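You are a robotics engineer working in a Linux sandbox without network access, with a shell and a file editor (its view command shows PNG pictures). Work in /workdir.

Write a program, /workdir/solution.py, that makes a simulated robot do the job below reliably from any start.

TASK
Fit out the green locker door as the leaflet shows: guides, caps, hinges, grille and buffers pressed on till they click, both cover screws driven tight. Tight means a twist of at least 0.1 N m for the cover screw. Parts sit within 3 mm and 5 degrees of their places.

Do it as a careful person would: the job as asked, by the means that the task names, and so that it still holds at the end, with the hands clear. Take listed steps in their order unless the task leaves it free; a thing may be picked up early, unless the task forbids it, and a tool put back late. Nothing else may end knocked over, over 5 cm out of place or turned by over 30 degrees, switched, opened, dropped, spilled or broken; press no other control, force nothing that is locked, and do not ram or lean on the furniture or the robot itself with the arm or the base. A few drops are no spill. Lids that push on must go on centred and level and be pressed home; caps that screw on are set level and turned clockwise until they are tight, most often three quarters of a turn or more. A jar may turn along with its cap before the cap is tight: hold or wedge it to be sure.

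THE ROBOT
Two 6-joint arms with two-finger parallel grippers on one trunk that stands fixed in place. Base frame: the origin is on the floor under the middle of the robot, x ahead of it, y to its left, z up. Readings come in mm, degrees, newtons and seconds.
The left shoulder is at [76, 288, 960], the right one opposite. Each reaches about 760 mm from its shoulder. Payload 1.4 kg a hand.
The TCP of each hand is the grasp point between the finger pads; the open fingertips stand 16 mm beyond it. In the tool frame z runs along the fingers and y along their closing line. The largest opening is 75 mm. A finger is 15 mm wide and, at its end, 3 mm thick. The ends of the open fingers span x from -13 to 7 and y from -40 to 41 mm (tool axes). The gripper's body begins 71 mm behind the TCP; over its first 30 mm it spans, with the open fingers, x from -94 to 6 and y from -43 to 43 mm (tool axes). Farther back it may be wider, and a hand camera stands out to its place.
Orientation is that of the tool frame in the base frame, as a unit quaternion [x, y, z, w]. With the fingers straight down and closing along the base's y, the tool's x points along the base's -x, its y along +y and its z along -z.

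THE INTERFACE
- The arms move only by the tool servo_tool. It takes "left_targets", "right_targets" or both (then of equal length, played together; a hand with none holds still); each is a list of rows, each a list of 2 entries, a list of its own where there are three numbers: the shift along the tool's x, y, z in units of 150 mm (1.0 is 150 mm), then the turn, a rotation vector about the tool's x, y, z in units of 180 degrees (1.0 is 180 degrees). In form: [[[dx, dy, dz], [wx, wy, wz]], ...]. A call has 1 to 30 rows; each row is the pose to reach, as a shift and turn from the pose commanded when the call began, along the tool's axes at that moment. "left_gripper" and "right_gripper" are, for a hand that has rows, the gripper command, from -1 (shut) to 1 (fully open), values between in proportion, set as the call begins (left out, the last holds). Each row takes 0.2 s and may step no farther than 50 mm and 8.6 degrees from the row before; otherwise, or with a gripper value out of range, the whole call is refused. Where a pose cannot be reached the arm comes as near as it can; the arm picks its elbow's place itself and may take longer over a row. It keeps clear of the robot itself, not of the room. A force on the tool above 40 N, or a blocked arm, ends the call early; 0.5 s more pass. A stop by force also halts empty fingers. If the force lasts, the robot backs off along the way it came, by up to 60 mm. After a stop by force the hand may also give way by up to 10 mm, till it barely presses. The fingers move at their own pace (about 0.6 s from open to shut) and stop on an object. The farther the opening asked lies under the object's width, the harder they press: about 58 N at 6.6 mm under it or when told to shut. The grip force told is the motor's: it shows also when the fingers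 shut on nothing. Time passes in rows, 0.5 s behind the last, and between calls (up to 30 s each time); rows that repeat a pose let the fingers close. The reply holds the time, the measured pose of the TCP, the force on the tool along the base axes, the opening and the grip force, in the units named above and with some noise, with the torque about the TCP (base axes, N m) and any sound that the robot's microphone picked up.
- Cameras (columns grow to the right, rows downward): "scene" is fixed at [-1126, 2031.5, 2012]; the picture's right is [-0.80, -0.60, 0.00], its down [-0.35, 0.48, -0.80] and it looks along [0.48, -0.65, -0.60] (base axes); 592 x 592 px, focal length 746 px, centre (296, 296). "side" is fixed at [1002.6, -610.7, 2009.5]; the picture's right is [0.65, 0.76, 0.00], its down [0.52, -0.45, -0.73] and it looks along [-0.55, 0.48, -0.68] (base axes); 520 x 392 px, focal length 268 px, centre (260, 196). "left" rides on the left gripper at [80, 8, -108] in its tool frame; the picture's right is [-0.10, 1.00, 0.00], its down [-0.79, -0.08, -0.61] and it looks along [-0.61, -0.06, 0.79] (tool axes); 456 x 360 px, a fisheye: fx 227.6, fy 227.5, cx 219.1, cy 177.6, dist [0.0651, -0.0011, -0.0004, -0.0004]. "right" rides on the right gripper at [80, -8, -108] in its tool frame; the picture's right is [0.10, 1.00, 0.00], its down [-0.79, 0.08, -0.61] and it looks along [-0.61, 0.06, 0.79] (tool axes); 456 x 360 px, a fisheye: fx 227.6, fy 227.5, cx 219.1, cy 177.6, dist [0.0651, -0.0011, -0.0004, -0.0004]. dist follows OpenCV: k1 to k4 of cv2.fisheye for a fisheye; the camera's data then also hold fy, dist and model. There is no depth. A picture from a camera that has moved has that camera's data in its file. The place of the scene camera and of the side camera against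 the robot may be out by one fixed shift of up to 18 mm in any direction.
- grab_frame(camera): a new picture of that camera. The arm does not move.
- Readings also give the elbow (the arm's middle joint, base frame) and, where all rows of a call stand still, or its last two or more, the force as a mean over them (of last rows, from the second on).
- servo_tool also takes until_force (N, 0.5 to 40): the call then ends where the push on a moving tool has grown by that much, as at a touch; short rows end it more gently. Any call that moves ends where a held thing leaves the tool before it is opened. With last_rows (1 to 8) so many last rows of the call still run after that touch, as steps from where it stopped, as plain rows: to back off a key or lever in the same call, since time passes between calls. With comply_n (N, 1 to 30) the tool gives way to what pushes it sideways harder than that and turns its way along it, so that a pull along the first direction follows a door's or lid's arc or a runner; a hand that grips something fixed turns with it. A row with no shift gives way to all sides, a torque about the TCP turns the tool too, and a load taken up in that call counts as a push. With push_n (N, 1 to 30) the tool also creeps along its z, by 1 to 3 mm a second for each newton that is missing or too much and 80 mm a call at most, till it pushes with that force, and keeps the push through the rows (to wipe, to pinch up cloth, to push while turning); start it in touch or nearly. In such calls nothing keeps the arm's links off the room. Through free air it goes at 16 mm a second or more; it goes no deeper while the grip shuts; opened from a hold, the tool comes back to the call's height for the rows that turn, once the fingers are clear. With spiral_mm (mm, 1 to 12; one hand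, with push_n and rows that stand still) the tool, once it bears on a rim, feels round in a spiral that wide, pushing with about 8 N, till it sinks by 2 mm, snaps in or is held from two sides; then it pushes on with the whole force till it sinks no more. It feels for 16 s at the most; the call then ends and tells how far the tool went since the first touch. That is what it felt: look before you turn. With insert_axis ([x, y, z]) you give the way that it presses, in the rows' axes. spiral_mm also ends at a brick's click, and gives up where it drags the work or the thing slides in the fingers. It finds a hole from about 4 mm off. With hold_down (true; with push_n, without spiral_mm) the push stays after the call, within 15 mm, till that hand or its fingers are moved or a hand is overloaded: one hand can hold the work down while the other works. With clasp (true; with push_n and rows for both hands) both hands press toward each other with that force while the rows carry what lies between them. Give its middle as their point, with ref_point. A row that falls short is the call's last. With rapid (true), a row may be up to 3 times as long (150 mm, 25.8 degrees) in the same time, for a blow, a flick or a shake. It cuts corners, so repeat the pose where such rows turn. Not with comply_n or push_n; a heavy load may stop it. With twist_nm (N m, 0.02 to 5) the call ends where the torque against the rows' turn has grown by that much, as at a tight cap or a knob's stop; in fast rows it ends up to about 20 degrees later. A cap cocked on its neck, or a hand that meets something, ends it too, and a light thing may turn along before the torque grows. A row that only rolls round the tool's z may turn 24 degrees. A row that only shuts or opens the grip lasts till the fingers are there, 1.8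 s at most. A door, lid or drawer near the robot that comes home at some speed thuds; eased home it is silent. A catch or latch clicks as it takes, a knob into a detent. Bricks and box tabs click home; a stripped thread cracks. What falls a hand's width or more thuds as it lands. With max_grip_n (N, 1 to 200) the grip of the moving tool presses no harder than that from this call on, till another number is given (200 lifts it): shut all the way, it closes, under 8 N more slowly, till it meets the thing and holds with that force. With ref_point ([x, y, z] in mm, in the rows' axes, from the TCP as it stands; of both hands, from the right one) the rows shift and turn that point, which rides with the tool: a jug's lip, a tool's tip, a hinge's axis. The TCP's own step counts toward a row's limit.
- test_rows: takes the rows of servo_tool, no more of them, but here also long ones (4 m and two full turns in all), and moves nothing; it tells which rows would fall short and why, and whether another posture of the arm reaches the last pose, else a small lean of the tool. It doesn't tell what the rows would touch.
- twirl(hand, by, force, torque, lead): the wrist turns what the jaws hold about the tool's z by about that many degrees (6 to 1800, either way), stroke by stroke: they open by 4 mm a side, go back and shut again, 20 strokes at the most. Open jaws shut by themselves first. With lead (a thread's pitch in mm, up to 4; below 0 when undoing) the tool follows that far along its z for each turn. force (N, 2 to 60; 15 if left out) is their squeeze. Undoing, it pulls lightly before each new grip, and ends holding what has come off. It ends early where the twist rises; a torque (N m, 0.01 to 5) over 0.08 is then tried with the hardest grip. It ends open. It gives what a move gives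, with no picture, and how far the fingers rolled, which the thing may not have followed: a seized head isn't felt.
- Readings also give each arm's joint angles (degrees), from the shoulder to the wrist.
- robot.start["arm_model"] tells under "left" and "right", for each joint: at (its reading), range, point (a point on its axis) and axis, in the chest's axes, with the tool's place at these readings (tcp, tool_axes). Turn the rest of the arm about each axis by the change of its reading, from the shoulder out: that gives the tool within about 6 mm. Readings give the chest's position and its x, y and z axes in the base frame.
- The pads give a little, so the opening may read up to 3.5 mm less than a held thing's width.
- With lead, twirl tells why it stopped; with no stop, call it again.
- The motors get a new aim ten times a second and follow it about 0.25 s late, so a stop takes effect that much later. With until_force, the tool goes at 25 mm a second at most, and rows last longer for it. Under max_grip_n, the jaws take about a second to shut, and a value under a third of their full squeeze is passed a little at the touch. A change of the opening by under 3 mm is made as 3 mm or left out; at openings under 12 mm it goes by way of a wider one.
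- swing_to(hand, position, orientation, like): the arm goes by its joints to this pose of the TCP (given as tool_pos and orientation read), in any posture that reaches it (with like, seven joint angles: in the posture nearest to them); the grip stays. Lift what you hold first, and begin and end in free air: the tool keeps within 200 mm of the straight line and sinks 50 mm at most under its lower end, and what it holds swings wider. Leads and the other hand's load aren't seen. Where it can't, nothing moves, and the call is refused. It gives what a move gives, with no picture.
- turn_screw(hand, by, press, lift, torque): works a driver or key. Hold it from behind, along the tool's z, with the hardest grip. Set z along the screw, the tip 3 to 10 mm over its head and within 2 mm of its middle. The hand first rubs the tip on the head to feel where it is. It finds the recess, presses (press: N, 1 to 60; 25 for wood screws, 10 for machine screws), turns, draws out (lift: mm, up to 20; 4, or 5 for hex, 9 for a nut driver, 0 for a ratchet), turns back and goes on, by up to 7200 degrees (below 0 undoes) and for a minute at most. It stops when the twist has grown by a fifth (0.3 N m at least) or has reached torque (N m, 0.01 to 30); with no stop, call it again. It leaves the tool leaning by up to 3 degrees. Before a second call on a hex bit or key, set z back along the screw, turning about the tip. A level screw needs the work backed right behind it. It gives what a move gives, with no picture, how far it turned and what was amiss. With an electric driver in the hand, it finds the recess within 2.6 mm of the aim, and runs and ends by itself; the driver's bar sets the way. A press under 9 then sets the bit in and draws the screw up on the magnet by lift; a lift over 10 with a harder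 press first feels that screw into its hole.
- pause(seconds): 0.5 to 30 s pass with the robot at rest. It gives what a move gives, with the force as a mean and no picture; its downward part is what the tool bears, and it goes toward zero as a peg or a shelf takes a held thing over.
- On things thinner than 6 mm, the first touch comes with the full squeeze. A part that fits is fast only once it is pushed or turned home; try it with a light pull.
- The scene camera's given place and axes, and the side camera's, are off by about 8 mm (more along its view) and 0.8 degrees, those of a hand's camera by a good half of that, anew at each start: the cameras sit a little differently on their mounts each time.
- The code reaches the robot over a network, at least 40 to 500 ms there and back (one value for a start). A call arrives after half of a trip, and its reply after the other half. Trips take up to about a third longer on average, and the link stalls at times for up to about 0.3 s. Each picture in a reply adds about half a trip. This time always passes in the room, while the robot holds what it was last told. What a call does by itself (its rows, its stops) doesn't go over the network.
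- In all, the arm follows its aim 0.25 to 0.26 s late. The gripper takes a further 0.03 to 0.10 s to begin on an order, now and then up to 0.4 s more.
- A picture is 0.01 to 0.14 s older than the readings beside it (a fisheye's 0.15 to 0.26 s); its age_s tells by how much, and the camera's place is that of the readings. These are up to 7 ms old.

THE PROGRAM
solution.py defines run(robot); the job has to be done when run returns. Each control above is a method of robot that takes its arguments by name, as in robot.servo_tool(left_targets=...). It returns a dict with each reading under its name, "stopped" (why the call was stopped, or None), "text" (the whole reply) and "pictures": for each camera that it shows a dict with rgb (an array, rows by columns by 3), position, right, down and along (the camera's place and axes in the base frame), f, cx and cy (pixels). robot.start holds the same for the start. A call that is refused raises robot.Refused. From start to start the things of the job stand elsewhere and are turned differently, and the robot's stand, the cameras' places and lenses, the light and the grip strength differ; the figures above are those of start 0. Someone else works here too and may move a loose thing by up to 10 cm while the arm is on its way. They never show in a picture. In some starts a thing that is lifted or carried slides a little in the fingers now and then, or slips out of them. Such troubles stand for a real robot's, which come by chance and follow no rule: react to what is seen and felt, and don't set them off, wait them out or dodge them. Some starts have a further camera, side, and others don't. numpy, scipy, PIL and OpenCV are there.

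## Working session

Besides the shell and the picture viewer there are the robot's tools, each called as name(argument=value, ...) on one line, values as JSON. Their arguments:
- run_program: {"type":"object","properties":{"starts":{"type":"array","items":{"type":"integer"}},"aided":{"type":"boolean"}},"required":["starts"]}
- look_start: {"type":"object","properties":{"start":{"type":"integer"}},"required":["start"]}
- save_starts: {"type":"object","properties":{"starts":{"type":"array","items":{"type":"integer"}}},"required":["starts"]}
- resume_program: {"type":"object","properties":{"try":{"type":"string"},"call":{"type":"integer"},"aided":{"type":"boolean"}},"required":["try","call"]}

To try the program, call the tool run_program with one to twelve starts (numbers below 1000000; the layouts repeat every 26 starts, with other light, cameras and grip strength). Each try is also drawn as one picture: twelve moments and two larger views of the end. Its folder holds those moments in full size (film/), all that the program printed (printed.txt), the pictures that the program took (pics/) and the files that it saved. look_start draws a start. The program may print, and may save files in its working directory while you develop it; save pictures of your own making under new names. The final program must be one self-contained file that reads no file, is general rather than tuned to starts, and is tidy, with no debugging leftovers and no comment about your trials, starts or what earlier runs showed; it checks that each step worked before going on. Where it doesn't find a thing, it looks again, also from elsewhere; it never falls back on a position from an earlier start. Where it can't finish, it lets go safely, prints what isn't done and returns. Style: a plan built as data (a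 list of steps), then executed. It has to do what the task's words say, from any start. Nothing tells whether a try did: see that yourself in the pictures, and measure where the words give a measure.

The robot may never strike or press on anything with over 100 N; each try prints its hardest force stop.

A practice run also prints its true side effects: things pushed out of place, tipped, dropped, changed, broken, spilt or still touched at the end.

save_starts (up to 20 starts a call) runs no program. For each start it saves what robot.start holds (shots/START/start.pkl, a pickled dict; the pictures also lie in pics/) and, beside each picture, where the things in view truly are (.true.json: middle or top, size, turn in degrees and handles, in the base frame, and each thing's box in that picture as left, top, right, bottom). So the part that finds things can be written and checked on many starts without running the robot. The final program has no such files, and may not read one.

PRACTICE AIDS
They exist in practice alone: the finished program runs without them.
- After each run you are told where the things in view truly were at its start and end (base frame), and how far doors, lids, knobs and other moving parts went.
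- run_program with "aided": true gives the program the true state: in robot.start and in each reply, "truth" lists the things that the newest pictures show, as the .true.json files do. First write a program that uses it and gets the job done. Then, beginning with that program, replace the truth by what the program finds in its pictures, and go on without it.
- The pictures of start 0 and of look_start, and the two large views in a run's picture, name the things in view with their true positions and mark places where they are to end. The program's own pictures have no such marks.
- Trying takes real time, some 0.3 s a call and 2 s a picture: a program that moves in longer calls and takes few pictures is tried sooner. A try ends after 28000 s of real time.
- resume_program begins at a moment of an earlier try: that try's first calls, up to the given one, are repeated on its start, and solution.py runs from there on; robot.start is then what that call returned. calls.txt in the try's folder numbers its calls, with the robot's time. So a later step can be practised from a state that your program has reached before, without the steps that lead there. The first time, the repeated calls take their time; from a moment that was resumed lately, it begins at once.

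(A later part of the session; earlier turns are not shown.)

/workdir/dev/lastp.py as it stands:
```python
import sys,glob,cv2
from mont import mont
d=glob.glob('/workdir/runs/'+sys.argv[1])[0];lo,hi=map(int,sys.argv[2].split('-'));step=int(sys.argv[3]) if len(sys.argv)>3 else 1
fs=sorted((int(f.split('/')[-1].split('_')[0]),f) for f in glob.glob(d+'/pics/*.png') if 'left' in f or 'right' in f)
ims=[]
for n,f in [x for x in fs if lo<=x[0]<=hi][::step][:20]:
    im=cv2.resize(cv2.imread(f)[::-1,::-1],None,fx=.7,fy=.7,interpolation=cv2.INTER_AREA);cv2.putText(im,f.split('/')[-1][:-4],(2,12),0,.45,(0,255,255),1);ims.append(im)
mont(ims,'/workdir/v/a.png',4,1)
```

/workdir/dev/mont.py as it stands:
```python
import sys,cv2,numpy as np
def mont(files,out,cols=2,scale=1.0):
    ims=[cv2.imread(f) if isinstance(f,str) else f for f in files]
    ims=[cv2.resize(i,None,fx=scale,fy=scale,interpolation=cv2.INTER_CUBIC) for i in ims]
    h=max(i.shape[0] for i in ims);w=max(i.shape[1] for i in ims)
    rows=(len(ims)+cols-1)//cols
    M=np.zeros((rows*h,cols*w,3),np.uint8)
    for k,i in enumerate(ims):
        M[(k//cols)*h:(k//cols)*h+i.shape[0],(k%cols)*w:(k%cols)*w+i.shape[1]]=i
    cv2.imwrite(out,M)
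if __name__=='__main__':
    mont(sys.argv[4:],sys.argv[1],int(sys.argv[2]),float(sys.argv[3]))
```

View /workdir/v/a.png

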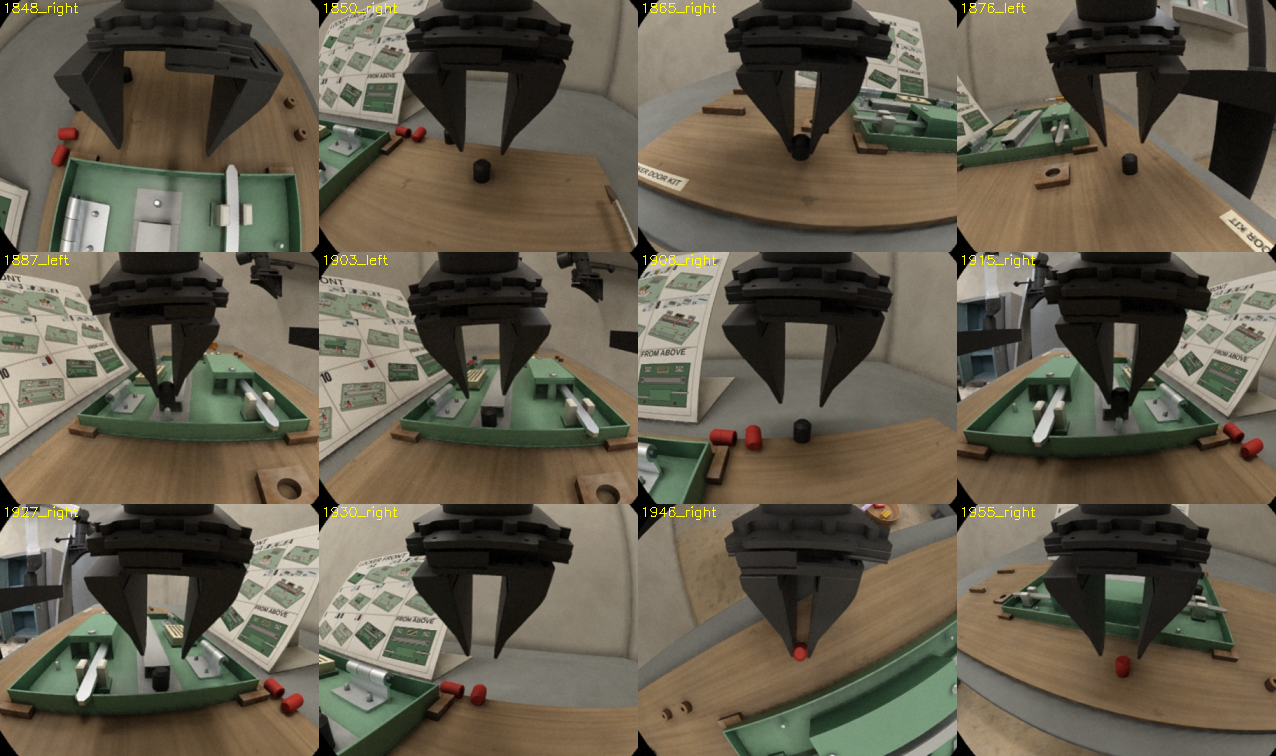

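run_program(starts=[267,268,269,270,271,272,273])

```text
start 267: the program ran to its end; ended at 2910 s after 1398 calls; force stops 0; side effects: none; picture: runs/054_start267/film.png
truly, at the start (base frame, mm): lock case middle [374.0, 257.0, 757.0], turned -24.0 degrees; latch follower middle [535.0, 247.0, 766.0], turned -43.0 degrees; profile barrel middle [396.0, 372.0, 765.0], turned -167.0 degrees; dead bolt middle [667.0, 340.0, 764.0], turned -79.0 degrees; flat latch rod middle [540.0, 375.0, 766.0], turned 0.0 degrees; flat latch rod middle [540.0, 425.0, 766.0], turned 0.0 degrees; green lock cover middle [440.0, -305.0, 768.0], turned 0.0 degrees; door stiffener middle [373.0, 30.0, 760.0], turned -90.0 degrees; rod guide middle [325.0, 340.0, 754.0], turned 158.0 degrees; push cap middle [646.0, -249.0, 761.0], turned 168.0 degrees; door buffer middle [657.0, -180.0, 759.0], turned -165.0 degrees; clip-on hinge middle [454.0, -215.0, 765.0], turned -90.0 degrees; cover screw middle [372.0, -377.0, 756.0], turned -162.0 degrees; rod guide middle [510.0, 302.0, 760.0], turned 41.0 degrees; push cap middle [577.0, -171.0, 761.0], turned -46.0 degrees; clip-on hinge middle [351.0, -221.0, 765.0], turned 0.0 degrees
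truly, at the end (base frame, mm): lock case middle [481.0, 30.0, 760.0], turned -90.0 degrees; flat latch rod middle [466.0, 114.0, 771.0], turned 90.0 degrees; flat latch rod middle [496.0, -56.0, 771.0], turned -90.0 degrees; green lock cover middle [481.0, 30.0, 772.0], turned -91.0 degrees; door stiffener middle [558.0, 29.0, 763.0], turned -90.0 degrees; rod guide middle [495.0, -105.0, 768.0], turned 89.0 degrees; push cap middle [557.0, -112.0, 767.0], turned -118.0 degrees; door buffer middle [443.0, -73.0, 766.0], turned 142.0 degrees; clip-on hinge middle [615.0, 138.0, 768.0], turned -91.0 degrees; rod guide middle [466.0, 165.0, 768.0], turned 90.0 degrees; push cap middle [558.0, 172.0, 767.0], turned 69.0 degrees; door buffer middle [444.0, 133.0, 766.0], turned 163.0 degrees; clip-on hinge middle [615.0, -78.0, 768.0], turned -90.0 degrees; vent grille middle [612.0, 30.0, 763.0], turned 90.0 degrees; amber screwdriver middle [518.0, -372.0, 772.0], turned 0.0 degrees

start 268: the program ran to its end; ended at 2624 s after 1446 calls; force stops 0; side effects: none; picture: runs/054_start268/film.png
truly, at the start (base frame, mm): lock case middle [428.0, 306.0, 757.0], turned -40.0 degrees; latch follower middle [410.0, 137.0, 766.0], turned 101.0 degrees; profile barrel middle [339.0, 112.0, 765.0], turned 87.0 degrees; dead bolt middle [580.0, 181.0, 764.0], turned -163.0 degrees; flat latch rod middle [540.0, 275.0, 766.0], turned 0.0 degrees; flat latch rod middle [540.0, 325.0, 766.0], turned 0.0 degrees; green lock cover middle [440.0, -405.0, 768.0], turned 0.0 degrees; door stiffener middle [373.0, -70.0, 760.0], turned -90.0 degrees; rod guide middle [665.0, 253.0, 760.0], turned 119.0 degrees; push cap middle [580.0, -292.0, 761.0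], turned -90.0 degrees; door buffer middle [667.0, -297.0, 759.0], turned 165.0 degrees; clip-on hinge middle [454.0, -315.0, 765.0], turned -90.0 degrees; cover screw middle [314.0, -404.0, 744.0], turned 155.0 degrees; rod guide middle [624.0, 383.0, 753.0], turned 97.0 degrees; push cap middle [665.0, -341.0, 761.0], turned 40.0 degrees; door buffer middle [622.0, -292.0, 759.0], turned -125.0 degrees
truly, at the end (base frame, mm): lock case middle [481.0, -69.0, 760.0], turned -90.0 degrees; flat latch rod middle [496.0, -154.0, 771.0], turned -90.0 degrees; flat latch rod middle [466.0, 16.0, 771.0], turned 90.0 degrees; green lock cover middle [481.0, -69.0, 772.0], turned 89.0 degrees; door stiffener middle [558.0, -69.0, 763.0], turned 90.0 degrees; rod guide middle [496.0, -205.0, 768.0], turned 90.0 degrees; push cap middle [558.0, 72.0, 767.0], turned -59.0 degrees; door buffer middle [444.0, -173.0, 766.0], turned 47.0 degrees; clip-on hinge middle [615.0, 38.0, 768.0], turned -90.0 degrees; cover screw middle [481.0, -138.0, 783.0], turned 59.0 degrees; rod guide middle [466.0, 65.0, 768.0], turned 91.0 degrees; push cap middle [558.0, -212.0, 767.0], turned 107.0 degrees; door buffer middle [444.0, 33.0, 766.0], turned -103.0 degrees; clip-on hinge middle [615.0, -178.0, 768.0], turned -90.0 degrees; cover screw middle [481.0, -2.0, 783.0], turned 31.0 degrees; vent grille middle [612.0, -70.0, 763.0], turned 90.0 degrees

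start 269: the program ran to its end; ended at 3483 s after 1712 calls; force stops 0; side effects: none; picture: runs/054_start269/film.png
truly, at the start (base frame, mm): lock case middle [345.0, 225.0, 757.0], turned -90.0 degrees; latch follower middle [420.0, 205.0, 766.0], turned -90.0 degrees; profile barrel middle [490.0, 205.0, 765.0], turned -90.0 degrees; dead bolt middle [652.0, 257.0, 747.0], turned -4.0 degrees; flat latch rod middle [490.0, 325.0, 766.0], turned 0.0 degrees; flat latch rod middle [490.0, 375.0, 766.0], turned 0.0 degrees; green lock cover middle [390.0, -355.0, 768.0], turned 0.0 degrees; door stiffener middle [323.0, -20.0, 760.0], turned -90.0 degrees; rod guide middle [578.0, 420.0, 754.0], turned 113.0 degrees; door buffer middle [600.0, -245.0, 759.0], turned 110.0 degrees; clip-on hinge middle [443.0, -230.0, 765.0], turned -15.0 degrees; cover screw middle [315.0, -285.0, 756.0], turned 149.0 degrees; rod guide middle [469.0, 287.0, 760.0], turned -122.0 degrees; push cap middle [547.0, -301.0, 761.0], turned -173.0 degrees; door buffer middle [621.0, -177.0, 759.0], turned 29.0 degrees; clip-on hinge middle [529.0, -358.0, 765.0], turned 62.0 degrees
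truly, at the end (base frame, mm): lock case middle [431.0, -20.0, 760.0], turned -91.0 degrees; flat latch rod middle [416.0, 65.0, 771.0], turned 90.0 degrees; flat latch rod middle [446.0, -106.0, 771.0], turned -90.0 degrees; green lock cover middle [431.0, -21.0, 772.0], turned 89.0 degrees; door stiffener middle [508.0, -20.0, 763.0], turned -90.0 degrees; rod guide middle [446.0, -155.0, 768.0], turned -89.0 degrees; push cap middle [508.0, -162.0, 767.0], turned 121.0 degrees; door buffer middle [394.0, -123.0, 766.0], turned 154.0 degrees; clip-on hinge middle [565.0, 88.0, 768.0], turned -90.0 degrees; rod guide middle [416.0, 115.0, 768.0], turned 90.0 degrees; push cap middle [508.0, 122.0, 767.0], turned -160.0 degrees; door buffer middle [394.0, 83.0, 766.0], turned -36.0 degrees; clip-on hinge middle [565.0, -128.0, 768.0], turned -89.0 degrees; vent grille middle [562.0, -20.0, 763.0], turned -90.0 degrees; amber screwdriver middle [468.0, -422.0, 772.0], turned 0.0 degrees

start 270: the program ran to its end; ended at 2539 s after 1457 calls; force stops 0; side effects: none; picture: runs/054_start270/film.png
truly, at the start (base frame, mm): lock case middle [364.0, 127.0, 757.0], turned 116.0 degrees; latch follower middle [326.0, -55.0, 755.0], turned -157.0 degrees; profile barrel middle [467.0, 279.0, 753.0], turned -108.0 degrees; dead bolt middle [663.0, 91.0, 764.0], turned -138.0 degrees; flat latch rod middle [540.0, 175.0, 766.0], turned 0.0 degrees; flat latch rod middle [540.0, 225.0, 766.0], turned 0.0 degrees; green lock cover middle [440.0, -505.0, 768.0], turned 0.0 degrees; door stiffener middle [373.0, -170.0, 760.0], turned -90.0 degrees; rod guide middle [438.0, 94.0, 760.0], turned 94.0 degrees; push cap middle [581.0, -375.0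, 761.0], turned -13.0 degrees; door buffer middle [666.0, -387.0, 759.0], turned -156.0 degrees; clip-on hinge middle [470.0, -394.0, 765.0], turned 158.0 degrees; cover screw middle [415.0, -455.0, 756.0], turned 152.0 degrees; rod guide middle [493.0, 134.0, 760.0], turned -139.0 degrees; push cap middle [617.0, -449.0, 761.0], turned 108.0 degrees; door buffer middle [667.0, -461.0, 759.0], turned 140.0 degrees
truly, at the end (base frame, mm): lock case middle [481.0, -170.0, 760.0], turned -90.0 degrees; profile barrel middle [481.0, -143.0, 768.0], turned -90.0 degrees; flat latch rod middle [496.0, -255.0, 771.0], turned -90.0 degrees; flat latch rod middle [466.0, -85.0, 771.0], turned 90.0 degrees; green lock cover middle [480.0, -170.0, 772.0], turned 90.0 degrees; door stiffener middle [558.0, -170.0, 763.0], turned -90.0 degrees; rod guide middle [466.0, -35.0, 768.0], turned 90.0 degrees; clip-on hinge middle [615.0, -62.0, 768.0], turned -90.0 degrees; rod guide middle [496.0, -305.0, 768.0], turned 91.0 degrees; push cap middle [558.0, -28.0, 767.0], turned -180.0 degrees; door buffer middle [444.0, -67.0, 766.0], turned 152.0 degrees; clip-on hinge middle [615.0, -278.0, 768.0], turned -90.0 degrees; vent grille middle [612.0, -170.0, 763.0], turned -90.0 degrees; amber screwdriver middle [518.0, -572.0, 772.0], turned 0.0 degrees

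start 271: the program ran to its end; ended at 2768 s after 1380 calls; force stops 0; side effects: none; picture: runs/054_start271/film.png
truly, at the start (base frame, mm): lock case middle [395.0, 175.0, 757.0], turned -90.0 degrees; latch follower middle [394.0, 297.0, 766.0], turned -44.0 degrees; profile barrel middle [322.0, 122.0, 753.0], turned -20.0 degrees; dead bolt middle [667.0, 206.0, 764.0], turned -91.0 degrees; flat latch rod middle [540.0, 275.0, 766.0], turned 0.0 degrees; flat latch rod middle [540.0, 325.0, 766.0], turned 0.0 degrees; green lock cover middle [471.0, -367.0, 768.0], turned -89.0 degrees; door stiffener middle [373.0, -70.0, 760.0], turned -90.0 degrees; rod guide middle [338.0, 181.0, 760.0], turned -150.0 degrees; push cap middle [674.0, -371.0, 761.0], turned -71.0 degrees; door buffer middle [667.0, -287.0, 759.0], turned 16.0 degrees; clip-on hinge middle [317.0, -369.0, 753.0], turned -93.0 degrees; cover screw middle [412.0, -486.0, 756.0], turned 76.0 degrees; rod guide middle [506.0, 164.0, 760.0], turned 104.0 degrees; push cap middle [624.0, -347.0, 761.0], turned -167.0 degrees; door buffer middle [671.0, -339.0, 759.0], turned 41.0 degrees
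truly, at the end (base frame, mm): lock case middle [480.0, -70.0, 760.0], turned -90.0 degrees; flat latch rod middle [496.0, -156.0, 771.0], turned -90.0 degrees; flat latch rod middle [466.0, 16.0, 771.0], turned 90.0 degrees; green lock cover middle [480.0, -70.0, 772.0], turned 90.0 degrees; door stiffener middle [558.0, -70.0, 763.0], turned 90.0 degrees; rod guide middle [466.0, 65.0, 768.0], turned 91.0 degrees; push cap middle [558.0, -212.0, 767.0], turned 6.0 degrees; door buffer middle [444.0, 33.0, 766.0], turned 122.0 degrees; clip-on hinge middle [615.0, -178.0, 768.0], turned -89.0 degrees; rod guide middle [496.0, -205.0, 768.0], turned 90.0 degrees; push cap middle [558.0, 72.0, 767.0], turned 173.0 degrees; door buffer middle [444.0, -173.0, 766.0], turned 74.0 degrees; clip-on hinge middle [615.0, 38.0, 768.0], turned -90.0 degrees; cover screw middle [481.0, -138.0, 783.0], turned -149.0 degrees; vent grille middle [612.0, -70.0, 763.0], turned 90.0 degrees; amber screwdriver middle [518.0, -472.0, 772.0], turned 0.0 degrees

start 272: the program ran to its end; ended at 2641 s after 1382 calls; force stops 0; side effects: none; picture: runs/054_start272/film.png
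truly, at the start (base frame, mm): lock case middle [380.0, 399.0, 757.0], turned 20.0 degrees; latch follower middle [420.0, 205.0, 766.0], turned -90.0 degrees; profile barrel middle [340.0, 193.0, 765.0], turned 94.0 degrees; dead bolt middle [527.0, 187.0, 764.0], turned 168.0 degrees; flat latch rod middle [490.0, 325.0, 766.0], turned 0.0 degrees; flat latch rod middle [490.0, 375.0, 766.0], turned 0.0 degrees; green lock cover middle [390.0, -355.0, 768.0], turned 0.0 degrees; door stiffener middle [323.0, -20.0, 760.0], turned -90.0 degrees; rod guide middle [372.0, 243.0, 760.0], turned -106.0 degrees; push cap middle [624.0, 28.0, 761.0], turned 30.0 degrees; door buffer middle [662.0, -199.0, 747.0], turned 123.0 degrees; clip-on hinge middle [398.0, -243.0, 765.0], turned -107.0 degrees; cover screw middle [268.0, -21.0, 744.0], turned -56.0 degrees; rod guide middle [463.0, 243.0, 760.0], turned -158.0 degrees; push cap middle [563.0, -255.0, 761.0], turned -168.0 degrees; door buffer middle [605.0, -262.0, 759.0], turned 85.0 degrees
truly, at the end (base frame, mm): lock case middle [430.0, -20.0, 760.0], turned -90.0 degrees; flat latch rod middle [416.0, 65.0, 771.0], turned 90.0 degrees; flat latch rod middle [445.0, -106.0, 771.0], turned -90.0 degrees; green lock cover middle [429.0, -20.0, 772.0], turned 90.0 degrees; door stiffener middle [507.0, -20.0, 763.0], turned -90.0 degrees; rod guide middle [415.0, 115.0, 768.0], turned 90.0 degrees; push cap middle [507.0, -162.0, 767.0], turned 88.0 degrees; door buffer middle [393.0, -123.0, 766.0], turned 70.0 degrees; clip-on hinge middle [565.0, -128.0, 768.0], turned -90.0 degrees; rod guide middle [445.0, -155.0, 768.0], turned 91.0 degrees; push cap middle [507.0, 122.0, 767.0], turned 34.0 degrees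; door buffer middle [393.0, 83.0, 766.0], turned -122.0 degrees; clip-on hinge middle [565.0, 88.0, 768.0], turned -90.0 degrees; cover screw middle [430.0, -88.0, 783.0], turned 62.0 degrees; vent grille middle [561.0, -20.0, 763.0], turned -90.0 degrees; amber screwdriver middle [468.0, -422.0, 772.0], turned 0.0 degrees

start 273: the program ran to its end; ended at 2866 s after 1389 calls; force stops 1, the hardest at 40 N; side effects: none; picture: runs/054_start273/film.png
truly, at the start (base frame, mm): lock case middle [363.0, 193.0, 757.0], turned 52.0 degrees; latch follower middle [366.0, 283.0, 766.0], turned 19.0 degrees; profile barrel middle [534.0, 242.0, 765.0], turned 98.0 degrees; dead bolt middle [578.0, 235.0, 764.0], turned -178.0 degrees; flat latch rod middle [540.0, 275.0, 766.0], turned 0.0 degrees; flat latch rod middle [540.0, 325.0, 766.0], turned 0.0 degrees; green lock cover middle [440.0, -405.0, 768.0], turned 0.0 degrees; door stiffener middle [353.0, -118.0, 760.0], turned 81.0 degrees; rod guide middle [451.0, 200.0, 760.0], turned 10.0 degrees; push cap middle [610.0, -379.0, 761.0], turned 98.0 degrees; door buffer middle [662.0, -295.0, 759.0], turned 83.0 degrees; clip-on hinge middle [383.0, -474.0, 765.0], turned -32.0 degrees; cover screw middle [413.0, -319.0, 756.0], turned -67.0 degrees; rod guide middle [503.0, 190.0, 760.0], turned 0.0 degrees; push cap middle [565.0, -384.0, 761.0], turned 91.0 degrees; door buffer middle [635.0, -342.0, 763.0], turned -90.0 degrees
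truly, at the end (base frame, mm): flat latch rod middle [496.0, -156.0, 771.0], turned -90.0 degrees; flat latch rod middle [466.0, 15.0, 771.0], turned 90.0 degrees; green lock cover middle [480.0, -69.0, 772.0], turned 89.0 degrees; door stiffener middle [558.0, -70.0, 763.0], turned -90.0 degrees; rod guide middle [466.0, 65.0, 768.0], turned 90.0 degrees; push cap middle [558.0, -212.0, 767.0], turned -167.0 degrees; door buffer middle [444.0, -173.0, 766.0], turned 159.0 degrees; clip-on hinge middle [615.0, 38.0, 768.0], turned -90.0 degrees; rod guide middle [496.0, -205.0, 768.0], turned 90.0 degrees; push cap middle [558.0, 72.0, 767.0], turned 31.0 degrees; door buffer middle [444.0, 33.0, 766.0], turned 106.0 degrees; clip-on hinge middle [615.0, -178.0, 768.0], turned -90.0 degrees; cover screw middle [481.0, -138.0, 783.0], turned 30.0 degrees; vent grille middle [612.0, -70.0, 763.0], turned -90.0 degrees; amber screwdriver middle [518.0, -472.0, 772.0], turned 0.0 degrees
```

```bash
cd /workdir/dev; wc -c ../runs/054_*/printed.txt; python endw.py 054; cp ../v/a.png ../v/w.png; python endv.py 054
```

```text
0 ../runs/054_start267/printed.txt
0 ../runs/054_start268/printed.txt
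0 ../runs/054_start269/printed.txt
0 ../runs/054_start270/printed.txt
0 ../runs/054_start271/printed.txt
0 ../runs/054_start272/printed.txt
0 ../runs/054_start273/printed.txt
0 total
```

View /workdir/v/w.png

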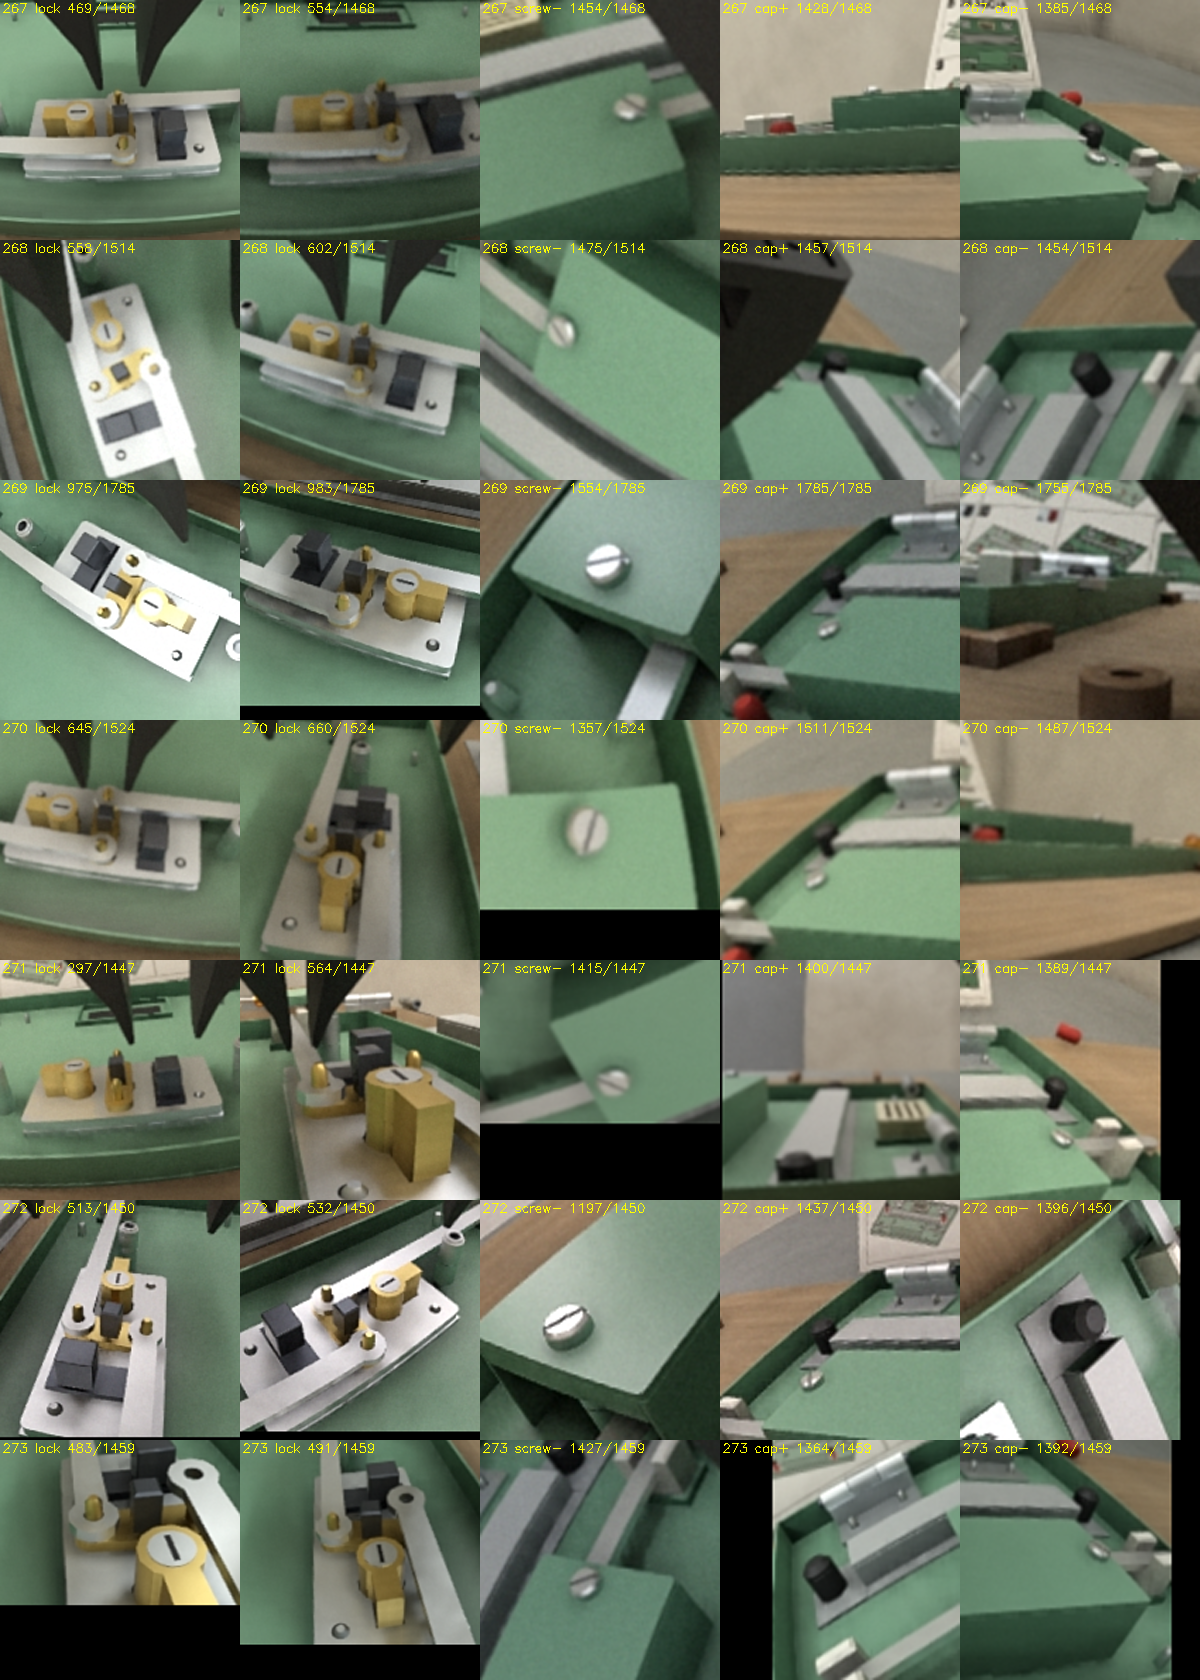

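View /workdir/v/a.png

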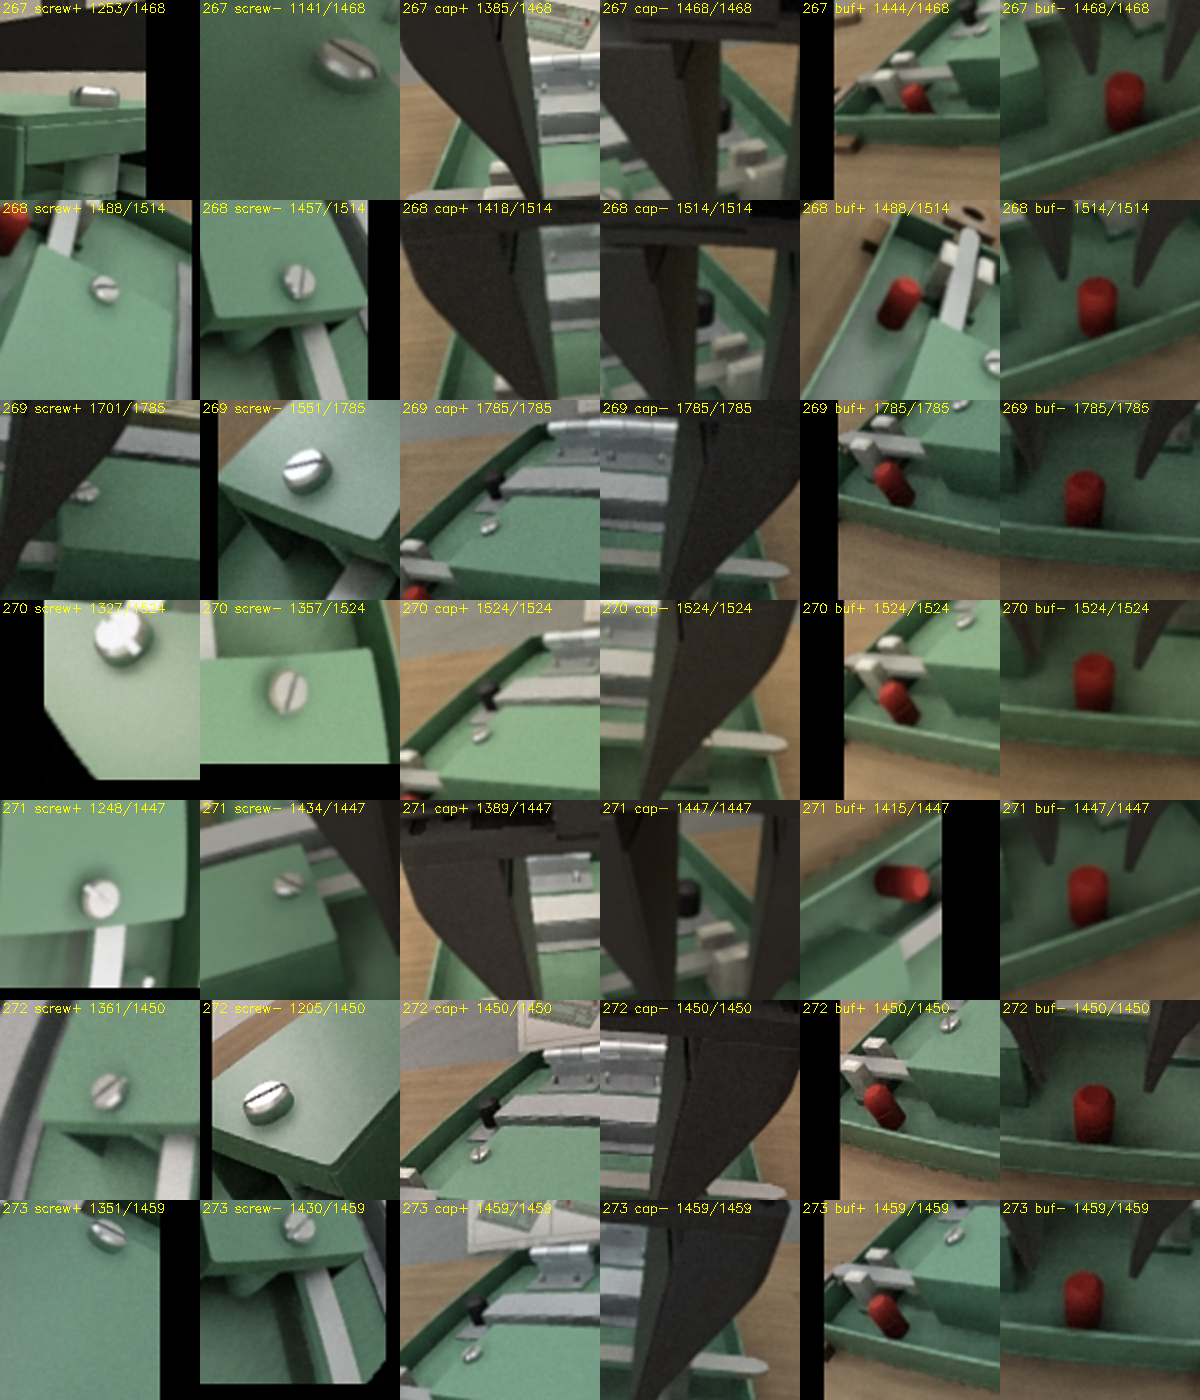

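```bash
cd /workdir/dev; python lastp.py 054_start273 492-600; cp ../v/a.png ../v/w.png; python lastp.py 054_start270 1385-1460
```

```text
(no output)
```

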